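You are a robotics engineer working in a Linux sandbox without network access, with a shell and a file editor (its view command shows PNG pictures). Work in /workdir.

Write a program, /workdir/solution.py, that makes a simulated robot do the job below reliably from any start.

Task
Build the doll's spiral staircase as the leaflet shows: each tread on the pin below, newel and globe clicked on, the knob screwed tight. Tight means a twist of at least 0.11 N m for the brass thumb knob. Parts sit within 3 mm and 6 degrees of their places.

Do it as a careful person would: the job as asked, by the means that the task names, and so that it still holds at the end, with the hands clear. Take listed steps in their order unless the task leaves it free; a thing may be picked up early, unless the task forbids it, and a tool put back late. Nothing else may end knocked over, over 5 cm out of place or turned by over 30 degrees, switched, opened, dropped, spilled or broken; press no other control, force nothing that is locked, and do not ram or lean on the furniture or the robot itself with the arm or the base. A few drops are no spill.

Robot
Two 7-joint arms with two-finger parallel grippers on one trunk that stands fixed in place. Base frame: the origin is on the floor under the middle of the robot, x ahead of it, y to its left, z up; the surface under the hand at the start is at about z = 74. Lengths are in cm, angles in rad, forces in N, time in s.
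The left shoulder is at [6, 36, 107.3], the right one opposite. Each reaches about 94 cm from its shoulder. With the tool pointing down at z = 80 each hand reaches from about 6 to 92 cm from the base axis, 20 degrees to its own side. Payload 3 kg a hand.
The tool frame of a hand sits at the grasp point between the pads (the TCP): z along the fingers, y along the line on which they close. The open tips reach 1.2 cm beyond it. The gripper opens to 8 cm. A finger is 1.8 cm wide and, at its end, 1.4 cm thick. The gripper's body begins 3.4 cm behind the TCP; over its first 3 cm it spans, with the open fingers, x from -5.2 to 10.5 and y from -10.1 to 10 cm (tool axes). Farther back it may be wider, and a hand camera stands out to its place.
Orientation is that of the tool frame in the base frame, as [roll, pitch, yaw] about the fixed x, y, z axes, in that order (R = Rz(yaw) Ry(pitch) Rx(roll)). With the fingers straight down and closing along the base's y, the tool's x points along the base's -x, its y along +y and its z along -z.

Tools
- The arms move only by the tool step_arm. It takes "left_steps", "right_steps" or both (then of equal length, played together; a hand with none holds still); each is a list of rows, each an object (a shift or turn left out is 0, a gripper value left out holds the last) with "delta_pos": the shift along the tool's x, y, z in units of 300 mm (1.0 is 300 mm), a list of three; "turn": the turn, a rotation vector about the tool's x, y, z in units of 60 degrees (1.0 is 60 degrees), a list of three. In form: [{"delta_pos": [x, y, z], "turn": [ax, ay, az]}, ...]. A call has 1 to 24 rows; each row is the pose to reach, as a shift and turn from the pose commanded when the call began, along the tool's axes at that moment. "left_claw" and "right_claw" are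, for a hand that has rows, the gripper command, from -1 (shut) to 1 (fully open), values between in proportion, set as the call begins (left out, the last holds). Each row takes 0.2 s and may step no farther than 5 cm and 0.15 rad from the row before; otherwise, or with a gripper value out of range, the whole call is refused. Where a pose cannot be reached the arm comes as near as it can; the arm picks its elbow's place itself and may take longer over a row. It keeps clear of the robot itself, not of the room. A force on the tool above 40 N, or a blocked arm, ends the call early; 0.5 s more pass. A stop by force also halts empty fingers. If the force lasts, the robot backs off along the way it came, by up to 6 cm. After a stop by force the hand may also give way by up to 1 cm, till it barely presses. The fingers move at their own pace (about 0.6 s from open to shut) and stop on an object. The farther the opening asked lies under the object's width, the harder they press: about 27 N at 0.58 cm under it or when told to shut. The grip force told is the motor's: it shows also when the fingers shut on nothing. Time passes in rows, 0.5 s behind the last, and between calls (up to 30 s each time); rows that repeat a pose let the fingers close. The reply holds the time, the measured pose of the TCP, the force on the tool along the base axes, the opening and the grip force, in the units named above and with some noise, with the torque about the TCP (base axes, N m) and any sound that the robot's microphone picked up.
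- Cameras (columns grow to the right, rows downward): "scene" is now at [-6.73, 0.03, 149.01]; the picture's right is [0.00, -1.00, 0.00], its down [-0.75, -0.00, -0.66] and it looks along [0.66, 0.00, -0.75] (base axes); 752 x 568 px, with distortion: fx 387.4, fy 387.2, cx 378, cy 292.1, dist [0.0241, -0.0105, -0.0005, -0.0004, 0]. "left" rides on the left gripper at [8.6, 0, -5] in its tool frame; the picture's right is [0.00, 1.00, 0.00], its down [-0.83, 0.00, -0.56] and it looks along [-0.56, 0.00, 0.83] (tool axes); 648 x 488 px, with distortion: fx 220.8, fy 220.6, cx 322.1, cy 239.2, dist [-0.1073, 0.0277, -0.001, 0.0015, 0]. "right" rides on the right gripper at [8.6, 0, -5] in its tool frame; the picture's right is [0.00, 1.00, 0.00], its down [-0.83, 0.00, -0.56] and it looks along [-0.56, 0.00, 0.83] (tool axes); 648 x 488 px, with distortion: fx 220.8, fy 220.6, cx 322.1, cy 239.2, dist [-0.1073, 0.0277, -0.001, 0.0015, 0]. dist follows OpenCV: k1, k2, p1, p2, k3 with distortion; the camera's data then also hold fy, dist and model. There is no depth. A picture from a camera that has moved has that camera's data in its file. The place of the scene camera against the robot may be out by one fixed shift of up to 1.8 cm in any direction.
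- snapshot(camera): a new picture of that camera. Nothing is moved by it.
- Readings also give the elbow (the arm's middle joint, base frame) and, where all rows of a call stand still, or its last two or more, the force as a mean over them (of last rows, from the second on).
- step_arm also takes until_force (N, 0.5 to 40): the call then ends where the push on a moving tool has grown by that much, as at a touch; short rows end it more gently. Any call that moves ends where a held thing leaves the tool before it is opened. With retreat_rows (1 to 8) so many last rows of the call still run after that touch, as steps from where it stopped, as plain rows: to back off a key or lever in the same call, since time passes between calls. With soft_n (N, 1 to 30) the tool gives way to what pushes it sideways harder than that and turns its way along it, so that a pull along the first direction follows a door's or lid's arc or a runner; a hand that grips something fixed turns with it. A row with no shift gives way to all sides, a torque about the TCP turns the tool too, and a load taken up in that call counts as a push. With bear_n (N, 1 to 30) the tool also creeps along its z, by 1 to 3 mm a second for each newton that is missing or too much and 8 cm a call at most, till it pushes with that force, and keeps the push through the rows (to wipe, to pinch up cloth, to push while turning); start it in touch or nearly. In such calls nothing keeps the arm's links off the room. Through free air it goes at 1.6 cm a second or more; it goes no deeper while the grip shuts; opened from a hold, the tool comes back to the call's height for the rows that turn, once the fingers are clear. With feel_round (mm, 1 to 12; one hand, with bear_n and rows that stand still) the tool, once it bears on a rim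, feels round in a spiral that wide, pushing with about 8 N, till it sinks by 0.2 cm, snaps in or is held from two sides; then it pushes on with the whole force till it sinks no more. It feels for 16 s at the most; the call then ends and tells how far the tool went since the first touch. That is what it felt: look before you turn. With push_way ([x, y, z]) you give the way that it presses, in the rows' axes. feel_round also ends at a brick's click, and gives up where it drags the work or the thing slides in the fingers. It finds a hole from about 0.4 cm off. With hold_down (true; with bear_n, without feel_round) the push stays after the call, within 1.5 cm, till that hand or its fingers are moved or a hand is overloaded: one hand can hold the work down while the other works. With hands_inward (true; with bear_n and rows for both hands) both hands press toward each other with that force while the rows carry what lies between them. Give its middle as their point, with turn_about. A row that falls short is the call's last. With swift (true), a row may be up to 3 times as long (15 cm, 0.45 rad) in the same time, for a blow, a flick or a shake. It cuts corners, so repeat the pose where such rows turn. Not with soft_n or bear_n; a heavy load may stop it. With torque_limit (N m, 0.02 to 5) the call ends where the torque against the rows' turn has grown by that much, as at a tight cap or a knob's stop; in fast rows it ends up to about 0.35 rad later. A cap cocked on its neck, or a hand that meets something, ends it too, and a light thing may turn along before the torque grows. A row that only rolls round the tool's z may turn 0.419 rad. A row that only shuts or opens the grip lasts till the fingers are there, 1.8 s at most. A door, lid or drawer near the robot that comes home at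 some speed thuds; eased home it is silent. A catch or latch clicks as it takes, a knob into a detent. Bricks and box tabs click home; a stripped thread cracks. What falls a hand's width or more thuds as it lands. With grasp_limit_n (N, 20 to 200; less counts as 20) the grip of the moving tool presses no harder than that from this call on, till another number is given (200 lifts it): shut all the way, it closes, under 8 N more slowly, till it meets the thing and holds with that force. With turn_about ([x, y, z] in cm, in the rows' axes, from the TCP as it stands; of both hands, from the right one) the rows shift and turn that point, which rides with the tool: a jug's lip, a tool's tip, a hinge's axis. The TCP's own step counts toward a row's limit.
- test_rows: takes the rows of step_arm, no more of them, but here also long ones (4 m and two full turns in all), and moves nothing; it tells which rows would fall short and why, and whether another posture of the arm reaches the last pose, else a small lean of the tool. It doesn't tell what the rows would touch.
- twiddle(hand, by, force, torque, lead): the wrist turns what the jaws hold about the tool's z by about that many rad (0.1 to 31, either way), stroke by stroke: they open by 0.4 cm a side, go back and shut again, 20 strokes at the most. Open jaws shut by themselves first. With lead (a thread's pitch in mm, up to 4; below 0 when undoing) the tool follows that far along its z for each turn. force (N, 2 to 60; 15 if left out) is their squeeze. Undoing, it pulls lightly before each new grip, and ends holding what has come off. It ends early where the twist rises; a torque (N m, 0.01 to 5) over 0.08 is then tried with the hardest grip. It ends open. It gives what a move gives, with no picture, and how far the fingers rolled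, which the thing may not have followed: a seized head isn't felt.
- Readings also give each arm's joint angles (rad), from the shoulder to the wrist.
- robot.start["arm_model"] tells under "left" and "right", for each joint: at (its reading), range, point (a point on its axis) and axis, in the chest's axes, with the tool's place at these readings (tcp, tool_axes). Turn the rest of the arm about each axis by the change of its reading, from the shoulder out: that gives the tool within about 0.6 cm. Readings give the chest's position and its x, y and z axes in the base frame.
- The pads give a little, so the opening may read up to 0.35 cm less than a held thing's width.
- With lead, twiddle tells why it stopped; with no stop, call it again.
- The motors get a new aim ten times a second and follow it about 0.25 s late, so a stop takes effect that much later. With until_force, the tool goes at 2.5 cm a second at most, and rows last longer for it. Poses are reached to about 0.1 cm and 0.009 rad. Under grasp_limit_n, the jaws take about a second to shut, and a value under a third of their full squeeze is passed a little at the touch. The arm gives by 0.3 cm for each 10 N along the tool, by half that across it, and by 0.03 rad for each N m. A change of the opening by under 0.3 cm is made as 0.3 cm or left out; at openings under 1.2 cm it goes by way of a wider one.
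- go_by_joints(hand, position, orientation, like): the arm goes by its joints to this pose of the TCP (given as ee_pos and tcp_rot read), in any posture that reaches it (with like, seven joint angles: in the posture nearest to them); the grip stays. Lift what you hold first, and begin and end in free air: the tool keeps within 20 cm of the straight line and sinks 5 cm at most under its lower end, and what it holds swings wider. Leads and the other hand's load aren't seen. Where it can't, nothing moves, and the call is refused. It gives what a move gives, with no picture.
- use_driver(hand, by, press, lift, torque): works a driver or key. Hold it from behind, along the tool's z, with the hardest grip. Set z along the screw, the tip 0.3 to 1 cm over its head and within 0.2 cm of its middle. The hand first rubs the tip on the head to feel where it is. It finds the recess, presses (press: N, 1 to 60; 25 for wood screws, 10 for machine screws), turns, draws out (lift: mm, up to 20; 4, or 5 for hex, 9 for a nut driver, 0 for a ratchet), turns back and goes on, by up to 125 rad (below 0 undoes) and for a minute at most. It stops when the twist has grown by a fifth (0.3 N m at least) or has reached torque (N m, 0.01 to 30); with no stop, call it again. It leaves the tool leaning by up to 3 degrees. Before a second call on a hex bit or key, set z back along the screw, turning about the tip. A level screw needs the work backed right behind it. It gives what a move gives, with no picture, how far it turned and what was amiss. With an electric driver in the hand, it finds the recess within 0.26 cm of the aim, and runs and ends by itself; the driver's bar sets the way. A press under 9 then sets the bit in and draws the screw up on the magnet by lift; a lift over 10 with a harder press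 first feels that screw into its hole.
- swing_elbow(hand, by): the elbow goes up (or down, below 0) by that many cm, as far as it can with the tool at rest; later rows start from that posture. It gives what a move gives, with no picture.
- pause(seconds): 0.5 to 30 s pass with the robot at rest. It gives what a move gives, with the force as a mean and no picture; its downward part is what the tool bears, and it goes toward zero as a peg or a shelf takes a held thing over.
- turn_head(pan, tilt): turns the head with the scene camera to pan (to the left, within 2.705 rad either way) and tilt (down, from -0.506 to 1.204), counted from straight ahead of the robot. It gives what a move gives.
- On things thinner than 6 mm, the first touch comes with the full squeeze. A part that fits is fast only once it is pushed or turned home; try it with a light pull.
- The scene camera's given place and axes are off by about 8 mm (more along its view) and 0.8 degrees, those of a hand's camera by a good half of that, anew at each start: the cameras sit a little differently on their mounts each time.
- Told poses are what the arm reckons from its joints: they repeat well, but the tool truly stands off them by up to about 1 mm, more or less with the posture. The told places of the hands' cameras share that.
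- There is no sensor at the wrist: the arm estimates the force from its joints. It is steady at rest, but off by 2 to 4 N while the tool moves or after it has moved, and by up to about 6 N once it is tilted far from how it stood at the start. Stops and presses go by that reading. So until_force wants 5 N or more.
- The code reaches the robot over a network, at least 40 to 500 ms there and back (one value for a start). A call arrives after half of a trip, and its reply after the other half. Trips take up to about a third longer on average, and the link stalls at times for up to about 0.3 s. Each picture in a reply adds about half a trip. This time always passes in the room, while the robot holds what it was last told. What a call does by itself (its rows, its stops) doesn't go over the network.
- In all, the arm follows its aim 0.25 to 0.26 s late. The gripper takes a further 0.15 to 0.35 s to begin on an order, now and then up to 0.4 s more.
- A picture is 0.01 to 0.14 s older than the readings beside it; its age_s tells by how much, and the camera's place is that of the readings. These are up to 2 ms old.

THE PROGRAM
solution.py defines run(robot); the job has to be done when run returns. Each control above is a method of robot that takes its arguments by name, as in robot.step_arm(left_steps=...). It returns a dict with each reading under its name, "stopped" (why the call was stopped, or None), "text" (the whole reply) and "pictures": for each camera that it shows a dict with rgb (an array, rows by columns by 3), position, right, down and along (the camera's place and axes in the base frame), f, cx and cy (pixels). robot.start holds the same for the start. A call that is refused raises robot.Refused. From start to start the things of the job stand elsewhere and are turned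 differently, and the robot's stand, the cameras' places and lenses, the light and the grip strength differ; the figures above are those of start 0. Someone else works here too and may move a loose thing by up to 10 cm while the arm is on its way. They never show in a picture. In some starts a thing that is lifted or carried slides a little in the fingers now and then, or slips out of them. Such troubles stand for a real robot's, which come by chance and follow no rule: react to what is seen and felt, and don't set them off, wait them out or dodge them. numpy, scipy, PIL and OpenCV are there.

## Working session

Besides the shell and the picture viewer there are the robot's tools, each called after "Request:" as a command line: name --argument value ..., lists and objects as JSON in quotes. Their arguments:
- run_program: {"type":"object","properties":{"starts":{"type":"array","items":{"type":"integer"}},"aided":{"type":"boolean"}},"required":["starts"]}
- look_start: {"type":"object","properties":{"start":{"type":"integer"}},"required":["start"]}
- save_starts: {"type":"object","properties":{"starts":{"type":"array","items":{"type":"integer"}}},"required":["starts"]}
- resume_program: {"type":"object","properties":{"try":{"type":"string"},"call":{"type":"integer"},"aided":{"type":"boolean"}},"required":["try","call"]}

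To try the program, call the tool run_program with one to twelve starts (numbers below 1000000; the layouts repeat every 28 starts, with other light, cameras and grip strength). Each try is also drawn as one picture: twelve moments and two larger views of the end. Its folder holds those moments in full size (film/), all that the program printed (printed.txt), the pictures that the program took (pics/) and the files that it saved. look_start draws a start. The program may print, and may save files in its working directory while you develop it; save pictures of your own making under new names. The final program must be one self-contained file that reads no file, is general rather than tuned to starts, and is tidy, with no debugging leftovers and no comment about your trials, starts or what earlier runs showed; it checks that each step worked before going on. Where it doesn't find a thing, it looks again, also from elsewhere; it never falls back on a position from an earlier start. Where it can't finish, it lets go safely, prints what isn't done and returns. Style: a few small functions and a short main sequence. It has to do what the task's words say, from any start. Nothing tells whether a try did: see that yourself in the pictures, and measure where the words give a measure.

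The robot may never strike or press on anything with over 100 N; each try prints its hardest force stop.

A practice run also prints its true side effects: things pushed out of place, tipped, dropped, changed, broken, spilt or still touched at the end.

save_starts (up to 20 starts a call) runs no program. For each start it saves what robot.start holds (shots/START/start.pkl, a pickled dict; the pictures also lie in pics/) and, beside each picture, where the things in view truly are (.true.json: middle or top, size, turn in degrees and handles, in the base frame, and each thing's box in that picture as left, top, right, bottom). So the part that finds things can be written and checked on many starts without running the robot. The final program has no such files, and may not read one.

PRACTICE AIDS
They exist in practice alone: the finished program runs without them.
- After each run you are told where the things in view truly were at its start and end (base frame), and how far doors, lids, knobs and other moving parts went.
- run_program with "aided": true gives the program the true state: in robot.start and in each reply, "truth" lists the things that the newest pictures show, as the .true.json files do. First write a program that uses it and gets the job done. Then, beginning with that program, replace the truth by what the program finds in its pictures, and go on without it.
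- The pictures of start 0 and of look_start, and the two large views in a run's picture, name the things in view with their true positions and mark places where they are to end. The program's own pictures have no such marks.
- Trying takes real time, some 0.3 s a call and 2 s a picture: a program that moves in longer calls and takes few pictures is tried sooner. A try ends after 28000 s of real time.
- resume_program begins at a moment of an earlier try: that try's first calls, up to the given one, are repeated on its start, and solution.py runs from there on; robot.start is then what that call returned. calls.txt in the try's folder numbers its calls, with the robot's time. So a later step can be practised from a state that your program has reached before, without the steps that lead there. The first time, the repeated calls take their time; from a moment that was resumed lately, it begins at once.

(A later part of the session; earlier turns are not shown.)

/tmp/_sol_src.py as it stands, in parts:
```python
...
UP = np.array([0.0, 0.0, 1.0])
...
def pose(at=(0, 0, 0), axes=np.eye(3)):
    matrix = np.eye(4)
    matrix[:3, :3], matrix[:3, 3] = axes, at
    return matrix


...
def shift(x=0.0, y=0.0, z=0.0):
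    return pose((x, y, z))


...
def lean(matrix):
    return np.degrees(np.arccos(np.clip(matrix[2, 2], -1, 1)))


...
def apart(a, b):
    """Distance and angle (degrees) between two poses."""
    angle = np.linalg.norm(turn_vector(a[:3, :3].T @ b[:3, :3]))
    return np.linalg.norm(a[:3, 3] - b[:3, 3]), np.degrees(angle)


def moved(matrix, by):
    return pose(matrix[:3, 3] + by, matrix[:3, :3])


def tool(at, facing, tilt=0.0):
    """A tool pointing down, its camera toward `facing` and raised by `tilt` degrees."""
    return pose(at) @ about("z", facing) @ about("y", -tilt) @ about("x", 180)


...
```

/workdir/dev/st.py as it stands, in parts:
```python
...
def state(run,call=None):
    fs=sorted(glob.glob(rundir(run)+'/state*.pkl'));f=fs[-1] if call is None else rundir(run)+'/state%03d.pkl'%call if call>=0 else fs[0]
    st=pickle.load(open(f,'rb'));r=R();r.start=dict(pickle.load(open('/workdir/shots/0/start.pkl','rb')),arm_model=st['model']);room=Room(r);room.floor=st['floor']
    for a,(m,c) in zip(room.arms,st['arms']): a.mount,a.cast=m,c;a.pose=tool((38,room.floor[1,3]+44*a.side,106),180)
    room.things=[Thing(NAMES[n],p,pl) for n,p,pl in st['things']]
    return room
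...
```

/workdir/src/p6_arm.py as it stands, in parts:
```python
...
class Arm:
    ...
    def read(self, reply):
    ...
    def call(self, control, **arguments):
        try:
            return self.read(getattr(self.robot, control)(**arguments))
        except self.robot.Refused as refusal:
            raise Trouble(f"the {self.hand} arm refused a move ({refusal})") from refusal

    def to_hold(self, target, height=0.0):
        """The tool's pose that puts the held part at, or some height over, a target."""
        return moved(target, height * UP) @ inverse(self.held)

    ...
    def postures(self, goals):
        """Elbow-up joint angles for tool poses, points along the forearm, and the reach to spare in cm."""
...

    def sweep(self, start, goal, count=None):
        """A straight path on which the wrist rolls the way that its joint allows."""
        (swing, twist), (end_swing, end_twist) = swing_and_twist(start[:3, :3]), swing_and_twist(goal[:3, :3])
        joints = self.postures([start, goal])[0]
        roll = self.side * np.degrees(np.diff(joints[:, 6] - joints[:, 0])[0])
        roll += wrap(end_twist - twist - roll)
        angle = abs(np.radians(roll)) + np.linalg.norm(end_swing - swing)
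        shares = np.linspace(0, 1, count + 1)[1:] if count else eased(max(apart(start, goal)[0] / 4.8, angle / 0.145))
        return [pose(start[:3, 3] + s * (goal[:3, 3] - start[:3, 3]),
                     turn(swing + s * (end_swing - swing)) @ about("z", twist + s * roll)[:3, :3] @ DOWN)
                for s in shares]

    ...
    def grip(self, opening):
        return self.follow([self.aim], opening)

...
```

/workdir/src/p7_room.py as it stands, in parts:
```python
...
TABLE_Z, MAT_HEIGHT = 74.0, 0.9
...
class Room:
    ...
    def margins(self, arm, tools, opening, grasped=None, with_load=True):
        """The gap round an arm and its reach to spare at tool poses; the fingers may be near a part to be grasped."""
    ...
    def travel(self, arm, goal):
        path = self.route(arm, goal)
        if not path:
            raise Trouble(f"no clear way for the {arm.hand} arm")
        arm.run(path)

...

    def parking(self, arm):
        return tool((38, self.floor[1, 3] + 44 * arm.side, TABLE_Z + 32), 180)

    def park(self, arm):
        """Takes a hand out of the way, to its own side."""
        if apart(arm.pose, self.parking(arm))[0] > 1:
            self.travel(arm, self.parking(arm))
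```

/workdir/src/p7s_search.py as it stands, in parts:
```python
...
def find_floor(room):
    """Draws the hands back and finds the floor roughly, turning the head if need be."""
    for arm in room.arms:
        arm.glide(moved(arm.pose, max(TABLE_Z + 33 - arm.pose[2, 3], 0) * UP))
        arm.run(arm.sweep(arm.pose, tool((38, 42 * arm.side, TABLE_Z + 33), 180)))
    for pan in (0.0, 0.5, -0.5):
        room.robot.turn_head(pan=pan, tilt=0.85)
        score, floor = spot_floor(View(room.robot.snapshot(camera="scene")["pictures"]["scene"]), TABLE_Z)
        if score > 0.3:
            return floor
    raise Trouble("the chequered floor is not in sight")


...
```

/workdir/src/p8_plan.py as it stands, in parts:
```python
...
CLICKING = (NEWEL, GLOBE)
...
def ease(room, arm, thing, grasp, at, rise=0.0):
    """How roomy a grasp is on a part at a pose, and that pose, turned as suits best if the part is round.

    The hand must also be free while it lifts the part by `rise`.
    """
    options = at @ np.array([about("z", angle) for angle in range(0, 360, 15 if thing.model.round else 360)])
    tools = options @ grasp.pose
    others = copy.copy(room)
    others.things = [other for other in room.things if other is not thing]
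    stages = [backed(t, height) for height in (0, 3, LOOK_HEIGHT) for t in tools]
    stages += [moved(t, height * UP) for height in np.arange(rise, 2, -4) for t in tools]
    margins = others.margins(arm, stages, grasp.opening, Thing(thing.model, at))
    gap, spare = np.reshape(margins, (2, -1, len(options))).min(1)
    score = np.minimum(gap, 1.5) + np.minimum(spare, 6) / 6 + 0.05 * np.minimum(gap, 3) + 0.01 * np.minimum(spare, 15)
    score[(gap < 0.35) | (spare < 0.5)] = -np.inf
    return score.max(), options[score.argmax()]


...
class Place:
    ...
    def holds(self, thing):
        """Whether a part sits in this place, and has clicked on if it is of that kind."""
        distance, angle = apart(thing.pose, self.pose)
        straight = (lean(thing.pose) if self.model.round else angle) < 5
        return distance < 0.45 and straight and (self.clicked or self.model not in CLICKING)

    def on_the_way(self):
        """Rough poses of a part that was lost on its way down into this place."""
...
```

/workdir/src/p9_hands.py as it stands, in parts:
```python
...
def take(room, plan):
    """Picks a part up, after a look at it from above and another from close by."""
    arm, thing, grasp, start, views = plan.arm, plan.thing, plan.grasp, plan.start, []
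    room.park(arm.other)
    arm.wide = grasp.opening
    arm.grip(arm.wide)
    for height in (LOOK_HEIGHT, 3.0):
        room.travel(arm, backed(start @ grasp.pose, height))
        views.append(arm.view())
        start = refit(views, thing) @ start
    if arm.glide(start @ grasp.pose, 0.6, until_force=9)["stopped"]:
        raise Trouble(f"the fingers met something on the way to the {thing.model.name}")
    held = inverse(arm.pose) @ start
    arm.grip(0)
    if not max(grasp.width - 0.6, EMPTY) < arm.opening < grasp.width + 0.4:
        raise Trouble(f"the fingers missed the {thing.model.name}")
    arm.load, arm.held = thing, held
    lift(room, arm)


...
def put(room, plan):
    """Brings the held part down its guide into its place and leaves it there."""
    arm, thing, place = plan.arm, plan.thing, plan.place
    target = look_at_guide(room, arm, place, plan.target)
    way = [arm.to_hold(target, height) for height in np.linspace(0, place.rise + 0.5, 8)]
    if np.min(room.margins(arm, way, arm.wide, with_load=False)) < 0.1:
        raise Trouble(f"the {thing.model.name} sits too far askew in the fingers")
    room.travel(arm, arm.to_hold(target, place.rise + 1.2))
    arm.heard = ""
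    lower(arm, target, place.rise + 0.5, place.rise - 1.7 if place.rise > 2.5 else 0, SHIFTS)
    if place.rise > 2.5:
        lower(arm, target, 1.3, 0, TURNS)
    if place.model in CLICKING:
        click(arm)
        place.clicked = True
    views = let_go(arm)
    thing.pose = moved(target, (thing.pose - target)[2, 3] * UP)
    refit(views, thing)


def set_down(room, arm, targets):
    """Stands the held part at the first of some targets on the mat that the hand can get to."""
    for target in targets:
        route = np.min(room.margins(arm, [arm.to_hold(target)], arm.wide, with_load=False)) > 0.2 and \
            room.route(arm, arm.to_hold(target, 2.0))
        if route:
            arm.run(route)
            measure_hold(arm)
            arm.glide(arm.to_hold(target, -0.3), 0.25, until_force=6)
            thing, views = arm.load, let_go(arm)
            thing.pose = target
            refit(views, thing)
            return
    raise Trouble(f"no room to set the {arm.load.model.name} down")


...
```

```bash
cd /workdir; python - <<'E'
p='/workdir/src/p7_room.py';s=open(p).read()
a=s.index("    def parking(")
s=s[:a]+'''    def parking(self, arm):
        return tool((61, self.floor[1, 3] + 46 * arm.side, TABLE_Z + 34), 180)

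    def park(self, arm):
        """Takes a hand out of the way, to its own side, and sets its elbow back on top."""
        if apart(arm.pose, self.parking(arm))[0] > 1:
            self.travel(arm, self.parking(arm))
        if arm.wound() > 0.35:
            arm.call("go_by_joints", hand=arm.hand, position=arm.pose[:3, 3].tolist(),
                     orientation=Rotation.from_matrix(arm.pose[:3, :3]).as_euler("xyz").tolist(),
                     like=arm.postures(arm.pose)[0][0].tolist())

    def ready(self, arm):
        """Gives an arm the table to itself, in the posture that its moves are planned with."""
        self.park(arm.other)
        if arm.wound() > 0.6:
            self.park(arm)


'''
open(p,'w').write(s)

p='/workdir/src/p6_arm.py';s=open(p).read()
s=s.replace('''    def sweep(''','''    def wound(self):
        """How far the shoulder has wound away from the planned posture, in rad."""
        return np.abs(self.joints - self.postures(self.pose)[0][0])[:3].max()

    def sweep(''')
open(p,'w').write(s)

p='/workdir/src/p7s_search.py';s=open(p).read()
s=s.replace("        room.park(arm.other)\n        arm.grip(8)","        room.ready(arm)\n        arm.grip(8)")
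s=s.replace("tool((38, 42 * arm.side, TABLE_Z + 33), 180)","tool((52, 42 * arm.side, TABLE_Z + 34), 180)").replace("max(TABLE_Z + 33 - arm.pose[2, 3], 0)","max(TABLE_Z + 34 - arm.pose[2, 3], 0)")
open(p,'w').write(s)

p='/workdir/src/p8_plan.py';s=open(p).read()
s=s.replace('''    score[(gap < 0.35) | (spare < 0.5)] = -np.inf
''','''    score -= 0.04 * max(-arm.side * at[1, 3] - 13, 0)
    score[(gap < 0.35) | (spare < 0.5)] = -np.inf
''')
s=s.replace('''        distance, angle = apart(thing.pose, self.pose)
        straight = (lean(thing.pose) if self.model.round else angle) < 5
        return distance < 0.45 and straight and (self.clicked or self.model not in CLICKING)
''','''        distance, angle = apart(thing.pose, self.pose)
        if self.model in CLICKING:
            return self.clicked and distance < 0.7
        return distance < 0.45 and (lean(thing.pose) if self.model.round else angle) < 5
''')
open(p,'w').write(s)

p='/workdir/src/p9_hands.py';s=open(p).read()
s=s.replace("room.park(arm.other)","room.ready(arm)")
s=s.replace("moved(target, (thing.pose - target)[2, 3] * UP)","moved(target, max((thing.pose - target)[2, 3], 0) * UP)")
s=s.replace("[arm.to_hold(target)], arm.wide","[arm.to_hold(target, 0.5)], arm.wide")
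open(p,'w').write(s)
E
sed -i 's/a.pose=tool((38,room.floor\[1,3\]+44\*a.side,106),180)/a.pose=room.parking(a)/' dev/st.py dev/t9.py
cat > /tmp/e1.py <<'E'
import sys;sys.path.insert(0,'/workdir/dev')
from st import *
room=state('017')
for fx,fy in ((65.4,2),(55.4,-13),(75.4,-13),(55.4,7)):
  room.floor=shift(fx,fy,76.4);room.things=[]
  for arm in room.arms:
    print(fx,fy,arm.hand,arm.postures(room.parking(arm))[0].round(2),np.ravel(room.margins(arm,[room.parking(arm)],8)).round(1))
E
python /tmp/e1.py; python dev/build.py devhooks.py main.py
```

```text
65.4 2 left [[-0.11  0.04 -0.11  2.    0.    1.11 -0.22]] [ 3.  14.1]
65.4 2 right [[-0.07  0.02 -0.07  2.02  0.    1.1  -0.15]] [ 3.  13.7]
55.4 -13 left [[ 0.03  0.    0.03  2.04 -0.    1.1   0.05]] [ 3.  13.4]
55.4 -13 right [[-0.21  0.14 -0.2   1.87  0.03  1.14 -0.42]] [ 3. 16.]
75.4 -13 left [[ 0.03  0.    0.03  2.04 -0.    1.1   0.05]] [ 3.  13.4]
75.4 -13 right [[-0.21  0.14 -0.2   1.87  0.03  1.14 -0.42]] [ 3. 16.]
55.4 7 left [[-0.15  0.08 -0.15  1.95  0.01  1.12 -0.31]] [ 3.  14.8]
55.4 7 right [[-0.03  0.   -0.03  2.04 -0.    1.1  -0.05]] [ 3.  13.4]
```

Request:
run_program --starts '[0]'

```text
start 0: the program crashed; ended at 2106 s after 1030 calls; force stops 0; side effects: none; picture: runs/018_start0/film.png
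truly, at the start (base frame, cm): stair tread middle [48.5, 18.1, 78.7], turned -17.0 degrees; stair tread middle [62.2, -34.1, 78.7], turned -79.0 degrees; stair tread middle [49.1, 31.5, 78.7], turned -83.0 degrees; stair tread middle [48.8, -27.2, 78.7], turned 23.0 degrees; stair tread middle [59.2, 20.9, 78.7], turned -105.0 degrees; stair tread middle [58.3, -14.0, 78.7], turned -63.0 degrees; stair tread middle [58.6, 40.5, 78.7], turned 178.0 degrees; stair tread middle [44.2, -38.3, 78.5], turned 64.0 degrees; stair tread middle [68.8, 18.2, 78.7], turned 16.0 degrees; stair tread middle [69.3, -14.6, 78.7], turned 71.0 degrees; stair tread middle [70.9, 32.4, 78.7], turned 60.0 degrees; wide landing middle [71.6, -33.2, 78.7], turned -109.0 degrees; wooden collar middle [53.3, 4.2, 75.9], turned -150.0 degrees; tiny bay topiary middle [59.3, -24.0, 77.4], turned -22.0 degrees; brass thumb knob middle [59.1, 33.1, 76.2], turned 56.0 degrees; newel post middle [48.8, 1.4, 78.4], turned -90.0 degrees
truly, at the end (base frame, cm): stair tread middle [67.9, -1.2, 84.7], turned -89.0 degrees; stair tread middle [62.1, -34.1, 78.7], turned -79.0 degrees; stair tread middle [69.3, 0.0, 86.3], turned -59.0 degrees; stair tread middle [63.2, 0.6, 80.1], turned 179.0 degrees; stair tread middle [69.9, 1.7, 88.0], turned -29.0 degrees; stair tread middle [58.3, -14.0, 78.7], turned -63.0 degrees; stair tread middle [66.1, -1.6, 83.1], turned -120.0 degrees; stair tread middle [64.4, -0.9, 81.6], turned -151.0 degrees; stair tread middle [68.8, 18.2, 78.7], turned 16.0 degrees; stair tread middle [69.3, -14.6, 78.7], turned 71.0 degrees; stair tread middle [70.9, 32.4, 78.7], turned 60.0 degrees; wide landing middle [71.6, -33.2, 78.7], turned -109.0 degrees; wooden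 collar middle [53.3, 4.2, 75.9], turned -150.0 degrees; tiny bay topiary middle [72.6, 9.7, 78.8], turned -162.0 degrees; brass thumb knob middle [59.1, 33.1, 76.2], turned 56.0 degrees; newel post middle [57.9, 4.7, 79.8], turned -151.0 degrees
 20.42, 0.9, 0.4, -29.8] g 0.32
   STOP 988 step_arm stopped in row 7 (right 
[238] c989 hold tread d [-0.05 -0.11 -0.02] [0.9 0.1 0.8] q 0.41 w [0.73, -0.11, 8.37, 0.3, 1.1, -29.6] g 0.32
[239] c991 hold tread d [0.03 0.08 0.02] [-0.8  0.2 -0.6] q 0.42 w [0.79, -0.11, 9.51, 0.3, 0.1, -29.8] g 0.32
   STOP 993 step_arm stopped in row 12 (right
[240] c994 hold tread d [ 0.12 -0.16 -0.07] [1.2 0.2 1.1] q 0.42 w [0.72, -0.05, 7.84, 0.5, 2.0, -30.2] g 0.34
[241] c999 refit tread at [66.23  1.9  84.48] [  1.2   2.7 -29.9] d [-0.08  0.    0.18] [1.2 2.7 0. ] q 0.45
PLAN c999 tread z7.5 right rail 55 score 1.92 from [66.2  1.9 84.5] lean 3 (0s)
[242] c1002 refit tread at [66.24  1.91 84.51] [  1.    3.  -29.9] d [0.   0.01 0.03] [-0.2  0.3  0.1] q 0.45
[243] c1004 refit tread at [66.25  1.9  84.5 ] [  1.2   2.8 -29.8] d [ 0.01 -0.01 -0.  ] [ 0.2 -0.1  0.1] q 0.45
[244] c1012 hold tread d [-0.05 -0.11 -0.  ] [1.3 0.9 0.2] q 0.45 w [3.23, 2.61, 20.69, 0.8, 0.9, -29.0] g 0.34
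[245] c1012 look_at_guide rod tip at [66.34  1.9  98.7 ] [0. 0. 0.] d [ 0.07 -0.08 -0.  ] [ 0.  0. -0.] q 0.70
[246] c1016 hold tread d [ 0.07 -0.06 -0.09] [ 0.3 -0.1  0.3] q 0.49 w [0.78, -0.07, 20.5, 0.3, 0.6, -30.1] g 0.34
   STOP 1019 step_arm stopped in row 7 (right 
[247] c1020 hold tread d [ 0.08 -0.12 -0.08] [1.  0.4 0.6] q 0.41 w [0.77, -0.13, 8.53, 0.2, 1.2, -29.6] g 0.34
[248] c1022 hold tread d [-0.03  0.05  0.06] [-0.4  0.  -0.2] q 0.44 w [0.79, -0.06, 9.6, 0.5, 0.6, -29.6] g 0.34
   STOP 1024 step_arm stopped in row 11 (right
[249] c1025 hold tread d [ 0.09 -0.22 -0.15] [1.8 0.5 1.2] q 0.44 w [0.75, -0.1, 7.89, 0.9, 1.7, -29.5] g 0.34
[250] c1030 refit tread at [66.27  1.9  84.49] [  1.2   2.4 -29.5] d [-0.07  0.    0.15] [1.2 2.4 0.4] q 0.45
   TROUBLE c1030 the tread could not be put in its place
Traceback (most recent call last):
  File "solution.py", line 1497, in run
    thing=fill(room,place);save_state(room)
  File "solution.py", line 1513, in fill
    def fill(room,place): FLOOR[0]=room.floor;return _fill(room,place)
                                                     ~~~~~^^^^^^^^^^^^
  File "solution.py", line 1421, in fill
    raise Trouble(f"the {place.model.name} could not be put in its place")
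<run_path>.Trouble: the tread could not be put in its place
```

```bash
cd /workdir; wc -l src/* dev/*.py; ls runs
```

```text
    94 src/p1_geometry.py
    73 src/p2_view.py
   100 src/p3_floor.py
   107 src/p4_models.py
   136 src/p5_fit.py
   166 src/p6_arm.py
   168 src/p7_room.py
   201 src/p7s_search.py
   143 src/p8_plan.py
   233 src/p9_hands.py
    55 dev/base.py
     8 dev/build.py
    21 dev/cal0.py
    40 dev/cal1.py
    20 dev/cases.py
    11 dev/crop.py
    58 dev/data.py
    55 dev/devhooks.py
    13 dev/jn.py
    33 dev/main.py
    18 dev/meas.py
    12 dev/mont.py
    28 dev/notes.py
     6 dev/sol.py
    11 dev/st.py
     9 dev/t1.py
    31 dev/t9.py
    13 dev/treadpar.py
    42 dev/tune.py
    42 dev/x1.py
    32 dev/x2.py
    23 dev/x3.py
    33 dev/x_exp.py
    31 dev/x_survey.py
  2066 total
003_start5
004_start0
005_start0
006_start0
007_start10
007_start3
007_start5
007_start7
008_start10
008_start14
008_start17
008_start21
008_start3
008_start5
009_start0
010_start0
011_start0
012_start0
013_start0
014_start0
015_start0
016_start0
017_start0
018_start0
```

```bash
cd /workdir; cat src/p1* src/p2* src/p3* src/p4*
```

```text
"""Builds the doll's spiral staircase in the order of its leaflet.

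Lengths are in cm. A pose is a 4 x 4 matrix in the robot's base frame. The
chequered floor calibrates the hand cameras; every part is then found by fitting
a model of its outline to pictures, on the table, in the hand and in its place.
"""
import contextlib
import copy
import itertools

import cv2
import numpy as np
from scipy.optimize import least_squares
from scipy.spatial import ConvexHull, cKDTree
from scipy.spatial.transform import Rotation

UP = np.array([0.0, 0.0, 1.0])
HANDS = ("left", "right")


class Trouble(Exception):
    """A step did not work out."""


# ---------------------------------------------------------------- geometry

def unit(v):
    v = np.asarray(v, float)
    return v / np.maximum(np.linalg.norm(v, axis=-1, keepdims=True), 1e-12)


def pose(at=(0, 0, 0), axes=np.eye(3)):
    matrix = np.eye(4)
    matrix[:3, :3], matrix[:3, 3] = axes, at
    return matrix


def turn(vector):
    return Rotation.from_rotvec(vector).as_matrix()


def turn_vector(axes):
    return Rotation.from_matrix(axes).as_rotvec()


def about(axis, degrees):
    """The pose that turns about the x, y or z axis."""
    return pose(axes=turn(np.radians(degrees) * np.eye(3)["xyz".index(axis)]))


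def shift(x=0.0, y=0.0, z=0.0):
    return pose((x, y, z))


def inverse(matrix):
    return pose(-matrix[:3, :3].T @ matrix[:3, 3], matrix[:3, :3].T)


def carry(matrix, points):
    return np.asarray(points, float) @ matrix[:3, :3].T + matrix[:3, 3]


def polar(radius, degrees, z=0.0):
    angle = np.radians(degrees)
    return np.stack(np.broadcast_arrays(radius * np.cos(angle), radius * np.sin(angle), z), -1)


def heading(matrix):
    return np.degrees(np.arctan2(matrix[1, 0], matrix[0, 0]))


def lean(matrix):
    return np.degrees(np.arccos(np.clip(matrix[2, 2], -1, 1)))


def wrap(degrees):
    return (degrees + 180) % 360 - 180


def apart(a, b):
    """Distance and angle (degrees) between two poses."""
    angle = np.linalg.norm(turn_vector(a[:3, :3].T @ b[:3, :3]))
    return np.linalg.norm(a[:3, 3] - b[:3, 3]), np.degrees(angle)


def moved(matrix, by):
    return pose(matrix[:3, 3] + by, matrix[:3, :3])


def tool(at, facing, tilt=0.0):
    """A tool pointing down, its camera toward `facing` and raised by `tilt` degrees."""
    return pose(at) @ about("z", facing) @ about("y", -tilt) @ about("x", 180)


# ---------------------------------------------------------------- pictures

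CAMERA = np.array([8.6, 0, -5])


class View:
    """A picture, its camera and the pose of the hand that took it."""

    def __init__(self, picture, hand=None, tool_pose=None, opening=8.0):
        self.rgb = np.asarray(picture["rgb"], np.float32)
        self.hand, self.tool, self.opening = hand, tool_pose, opening
        self.focus = np.array([picture["f"], picture.get("fy", picture["f"])])
        self.centre = np.array([picture["cx"], picture["cy"]])
        self.dist = np.array(picture.get("dist", np.zeros(5)), float)
        u, _, vt = np.linalg.svd(np.c_[picture["right"], picture["down"], picture["along"]])
        self.told = self.camera = pose(carry(tool_pose, CAMERA) if hand else picture["position"], u @ vt)

    def correct(self, mount):
        """Applies the error of the camera's mount: a shift and a turn."""
        self.camera = self.told @ pose(mount[:3], turn(mount[3:]))
        return self

    def balance(self, cast):
        """Takes the camera's colour cast out of a lightly smoothed copy."""
        self.smooth = cv2.GaussianBlur(self.rgb / np.float32(cast), (0, 0), 0.6)
        return self

    def from_tool(self):
        """The same view in the frame of its tool, where a held part stands still."""
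        view = copy.copy(self)
        view.camera, view.tool = inverse(self.tool) @ self.camera, np.eye(4)
        return view

    @property
    def eye(self):
        return self.camera[:3, 3]

    def project(self, points):
        local = (np.asarray(points, float) - self.eye) @ self.camera[:3, :3]
        depth = np.maximum(local[..., 2], 0.3)
        x, y = np.clip(local[..., 0] / depth, -3, 3), np.clip(local[..., 1] / depth, -3, 3)
        k1, k2, p1, p2, k3 = self.dist
        r = x * x + y * y
        gain = 1 + r * (k1 + r * (k2 + r * k3))
        bent = (x * gain + 2 * p1 * x * y + p2 * (r + 2 * x * x),
                y * gain + 2 * p2 * x * y + p1 * (r + 2 * y * y))
        return np.stack(bent, -1) * self.focus + self.centre

    def rays(self, pixels):
        flat = ((np.asarray(pixels, float) - self.centre) / self.focus).reshape(-1, 1, 2)
        xy = cv2.undistortPointsIter(flat, np.eye(3), self.dist, None, None, (3, 30, 1e-9))
        return unit(np.c_[xy[:, 0], np.ones(len(xy))] @ self.camera[:3, :3].T)

    def on_level(self, pixels, z):
        rays = self.rays(pixels)
        return self.eye + rays * (z - self.eye[2]) / np.minimum(rays[:, 2:], -1e-3)

    def inside(self, pixels, margin=0):
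        size = np.array(self.rgb.shape[1::-1]) - 1
        return np.all((pixels >= margin) & (pixels <= size - margin), -1)


def sample(image, pixels):
    """Values of an image at a 2-d array of places; 0 outside it."""
    return cv2.remap(image, pixels.astype(np.float32), None, cv2.INTER_LINEAR)


def plan_view(view, image, frame, half, step):
    """An image laid flat on the x-y plane of a frame; rows run along its x."""
    x, y = np.meshgrid(*(np.arange(-h, h + step / 2, step) for h in half), indexing="ij")
    return sample(image, view.project(carry(frame, np.stack([x, y, 0 * x], -1))))


# ---------------------------------------------------------------- the chequered floor

SQUARE = np.array([2.3125, 2.5])
FLOOR_HEIGHT = 2.4


def chequer(points):
    """+1 on a light square, -1 on a dark one, 0 beside the floor."""
    cells = np.floor(points / SQUARE)
    return np.where(np.all((cells >= -4) & (cells < 4), -1), 1 - 2 * (cells.sum(-1) % 2), 0)


def spot_floor(view, table_z):
    """How well the chequers show in a picture (0 to 1), and their rough pose."""
    step, half, reach = 0.4, np.array([48.0, 56.0]), 13.2
    middle = shift(65, 0, table_z + FLOOR_HEIGHT)
    light = np.log(plan_view(view, view.rgb.mean(2), middle, half, step) + 20)
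    light = np.tanh(4 * (light - cv2.GaussianBlur(light, (0, 0), 2.5 / step)))
    line = np.arange(-reach, reach + step / 2, step)
    grid = np.stack(np.meshgrid(line, line, indexing="ij"), -1)
    best = (0.0, None)
    for yaw in range(-90, 90, 3):
        pattern = chequer(grid @ about("z", yaw)[:2, :2]).astype(np.float32)
        match = cv2.matchTemplate(light, pattern, cv2.TM_CCORR) / np.abs(pattern).sum()
        if match.max() > best[0]:
            at = np.array(np.unravel_index(match.argmax(), match.shape)) * step + reach - half
            best = (match.max(), middle @ shift(*at) @ about("z", yaw))
    return best


def chequer_corners(view, floor):
    """The corners seen near their expected places: on the floor, and in the picture."""
    step, half, size, slack = 0.05, 10.0, 12, 18
    flat = plan_view(view, view.rgb.mean(2), floor, (half, half), step)
    signs = np.sign(np.arange(-size, size + 1, dtype=np.float32))
    corners, seen = [], []
    for cell in itertools.product(range(-3, 4), repeat=2):
        row, col = np.rint((cell * SQUARE + half) / step).astype(int)
        span = size + slack
        patch = flat[row - span:row + span + 1, col - span:col + span + 1]
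        match = cv2.matchTemplate(patch, np.outer(signs, signs), cv2.TM_CCOEFF_NORMED)
        _, top, _, at = cv2.minMaxLoc(match * (-1) ** (sum(cell) % 2))
        if top > 0.82:
            guess = np.float32([[[col + at[0] - slack, row + at[1] - slack]]])
            exact = cv2.cornerSubPix(flat, guess, (8, 8), (-1, -1), (3, 30, 0.01))[0, 0]
            corners.append([*(cell * SQUARE), 0])
            seen.append([*(exact[::-1] * step - half), 0])
    return np.reshape(corners, (-1, 3)), view.project(carry(floor, np.reshape(seen, (-1, 3))))


def spot_pads(views):
    """Where the point between the open pads lies in the frame of that hand's camera."""
    views = [view.from_tool() for view in views]
    for view in views:
        view.opening = None
    at, _ = fit(views, PADS, np.eye(4), (0.5, FIXED), WIDE)
    return carry(inverse(views[0].camera), at[:3, 3])


def calibrate(views, table_z):
    """The pose of the floor's middle and each hand camera's mounting error."""
    spotted = [(view, *spot_floor(view, table_z)) for view in views]
    rough = max(spotted, key=lambda entry: entry[1])[2]
    guesses = {view: floor if abs(heading(inverse(rough) @ floor)) < 90 else floor @ about("z", 180)
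               for view, score, floor in spotted if score > 0.3 and apart(floor, rough)[0] < 2.2}

    def unpack(x):
        return rough @ pose(x[:3]) @ about("z", x[3]), dict(zip(HANDS, x[4:].reshape(2, 6)))

    def misfit(x):
        floor, mounts = unpack(x)
        errors = [(view.correct(mounts[view.hand]).project(carry(floor, corners)) - pixels).ravel()
                  for view, corners, pixels in seen]
        errors += [300 * (carry(view.correct(mounts[view.hand]).camera, at) - view.tool[:3, 3]) for view, at in pads]
        return np.concatenate(errors + [x[4:] / np.tile([0.5] * 3 + [0.01] * 3, 2)])

    x, pads = np.zeros(16), []
    for _ in range(3):
        seen = [(view, *chequer_corners(view, floor)) for view, floor in guesses.items()]
        seen = [entry for entry in seen if len(entry[1]) >= 12]
        if any(sum(entry[0].hand == hand for entry in seen) < 3 for hand in HANDS):
            raise Trouble("the chequered floor does not show well enough")
        x = least_squares(misfit, x, loss="soft_l1", f_scale=0.5, x_scale="jac").x
        floor, mounts = unpack(x)
        guesses = {view.correct(mounts[view.hand]): floor for view in views}
        own = [[view for view in views if view.hand == hand] for hand in HANDS]
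        pads = [(some[0], spot_pads(some)) for some in own]
    if np.median(np.abs(misfit(x))) > 0.8:
        raise Trouble("the pictures of the chequered floor disagree")
    return floor, mounts


def colour_cast(views, floor):
    """The tint of the floor's dark squares, as a camera sees them."""
    middles = (np.array(list(np.ndindex(8, 8))) - 3.5) * SQUARE
    dark = carry(floor, np.c_[middles, np.zeros(64)][chequer(middles) < 0])
    seen = np.concatenate([sample(view.rgb, view.project(dark)[None])[0][in_sight(view, dark)] for view in views])
    return np.median((seen + 1) / (seen[:, 1:2] + 1), 0)


# ---------------------------------------------------------------- the parts

# Mean and spread of log(red / green) and log(blue / green) under white light.
COLOURS = {"wood": ((0.28, -0.53), (0.09, 0.14)), "white": ((0.02, -0.09), (0.08, 0.10)),
           "mahogany": ((0.45, -0.22), (0.18, 0.22)), "clay": ((0.47, -0.36), (0.13, 0.16)),
           "leaf": ((-0.32, -0.50), (0.14, 0.22)), "brass": ((0.27, -1.15), (0.14, 0.40)),
           "yellow": ((0.17, -0.80), (0.09, 0.20)), "shade": ((0.10, -0.20), (0.35, 0.50))}

RISE, STEP_TURN, HOLE_RADIUS, RAIL_RADIUS = 1.5, 30.0, 5.6, 6.94


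def lathe(profile, colour, at=(0, 0, 0)):
    """A convex turned piece from its (radius, height) profile."""
    rings = [polar(radius, np.arange(0, 360, 12 if radius > 0.3 else 36), z) for radius, z in profile]
    return np.concatenate(rings) + at, colour


def ball(radius, z, colour, lowest=-80):
    angles = np.radians(np.linspace(lowest, 85, 11))
    return lathe(zip(radius * np.cos(angles), z + radius * np.sin(angles)), colour)


def board(corners, colour="wood"):
    return np.array([(x, y, z) for x, y in corners for z in (0.0, 0.46)]), colour


def rail_height(degrees):
    return 5.75 + RISE * degrees / STEP_TURN


def railing(balusters, joints, height):
    """Balusters and the straight lengths of a handrail, by their angles about the hub."""
    pieces = [lathe([(0.17, 0.46), (0.17, height(a) - 0.15)], "white", polar(RAIL_RADIUS, a)) for a in balusters]
    for ends in zip(joints, joints[1:]):
        pieces.append((np.array([polar(RAIL_RADIUS + r, a, height(a) + z) for a in ends
                                 for r in (-0.15, 0.15) for z in (-0.18, 0.18)]), "mahogany"))
    return pieces


def hub_and_hole():
    return [lathe([(0.23, 0.46)], "shade", (HOLE_RADIUS, 0, 0)),
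            lathe([(0.93, 0), (0.93, RISE)], "white"), lathe([(0.37, RISE)], "shade")]


def thinned(points, spacing):
    return points[np.unique(np.floor(points / spacing), axis=0, return_index=True)[1]]


def filled(corners):
    """Points all over a convex piece."""
    corners = thinned(corners, 0.25)
    shares = np.linspace(0, 1, int(np.ptp(corners, axis=0).max() / 0.4) + 2)[:, None, None, None]
    return thinned(np.r_[corners, (shares * corners + (1 - shares) * corners[:, None]).reshape(-1, 3)], 0.55)


class Model:
    """A part as convex pieces, the lower first, with the origin in the middle of its foot."""

    def __init__(self, name, pieces):
        self.name, self.pieces = name, pieces
        self.points = np.concatenate([corners for corners, _ in pieces])
        self.cloud = np.concatenate([filled(corners) for corners, _ in pieces])
        thick = [piece for piece in pieces if np.ptp(piece[0], axis=0)[:2].min() > 0.95 and piece[1] != "mahogany" or name == "collar" and piece[1] != "shade"]
        self.bulk = {colour: thinned(np.concatenate([filled(c) for c, k in thick if k == colour]), 0.7) for _, colour in thick}
        self.middle = (self.points.min(0) + self.points.max(0)) / 2
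        self.round = np.linalg.norm(self.middle[:2]) < 0.1


BOSS = polar(HOLE_RADIUS, STEP_TURN)
TREAD = Model("tread", [
    board([(0.88, -0.14), (4.9, -0.71), (6.3, -0.68), (6.32, 1.0), (5.75, 2.9), (5.12, 3.84), (0.74, 0.57)]),
    board([(6.0, 0.96), (7.07, 1.08), (6.39, 3.27), (5.4, 2.6)]),
    *hub_and_hole(),
    lathe([(0.29, 0.46), (0.29, 1.25)], "white", BOSS), lathe([(0.29, 1.25), (0.44, RISE)], "white", BOSS),
    lathe([(0.15, RISE), (0.15, 2.2), (0.06, 2.35)], "brass", BOSS),
    *railing((11, 18, 25), (1.3, 15, 28.7), rail_height)])
LANDING = Model("landing", [
    board([(0.88, -0.14), (4.9, -0.71), (6.3, -0.68), (6.32, 1.0), (5.75, 2.9), (2.55, 6.03), (0.36, 0.86)]),
    board([(6.0, 0.96), (7.07, 1.08), (6.65, 2.6), (5.15, 4.95), (3.82, 6.04), (3.3, 5.0)]),
    *hub_and_hole(),
    *railing(range(11, 54, 7), (1.3, 15, 30, 45, 58.7), lambda a: rail_height(min(a, 30)))])
NEWEL = Model("newel", [
    lathe([(0.7, 0), (0.72, 1.25), (0.55, 1.65)], "white"),
    lathe([(0.49, 1.65), (0.61, 3.0), (0.61, 4.6), (0.42, 5.6)], "white"),
    lathe([(0.42, 5.6), (0.66, 5.9), (0.68, 6.3)], "white"),
    lathe([(0.22, 6.3), (0.22, 6.8), (0.13, 7.0)], "brass")])
GLOBE = Model("globe", [ball(0.9, 0.92, "yellow")])
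TOPIARY = Model("topiary", [
    lathe([(0.97, 0), (1.19, 1.7), (1.17, 2.0)], "clay"), ball(1.18, 3.96, "leaf")])
COLLAR = Model("collar", [
    lathe([(0.86, 0), (0.88, 0.25), (0.64, 1.0)], "mahogany"),
    lathe([(0.64, 1.0), (0.88, 1.85), (0.88, 2.0)], "mahogany"), lathe([(0.38, 2.0)], "shade")])
KNOB = Model("knob", [
    lathe([(1.15, 0), (1.23, 1.3), (0.88, 1.68), (0.24, 2.1)], "brass"), lathe([(0.2, 2.1), (0.15, 2.6)], "brass")])

# The base, in the frame of the floor's middle.
ROD_FOOT, NEWEL_FOOT, RING_FOOT = (0.8, 0, 0), (-7.72, 2.6, 0), (7.0, 7.8, 0)
ROD_LENGTH, PIN_LENGTH = 22.25, 0.9
ROD = Model("rod", [lathe([(0.35, 0), (0.35, ROD_LENGTH)], "brass")])
ROD_TIP = Model("rod tip", [lathe([(0.35, -6), (0.35, -0.95)], "brass"), lathe([(0.26, -0.95), (0.26, 0)], "brass")])
PIN = Model("pin", [lathe([(0.24, 0), (0.24, 0.77), (0.1, 0.92)], "brass")])
RING = Model("ring", [lathe([(1.48, 0), (1.48, 0.37)], "brass")])
# The dark pads of the fully open gripper, in the tool's frame.
PADS = Model("pads", [(np.array(list(itertools.product((-0.86, 0.86), sides, (-0.635, 0.855)))), "shade")
                      for sides in ((-4.91, -4.01), (4.01, 4.91))])
```

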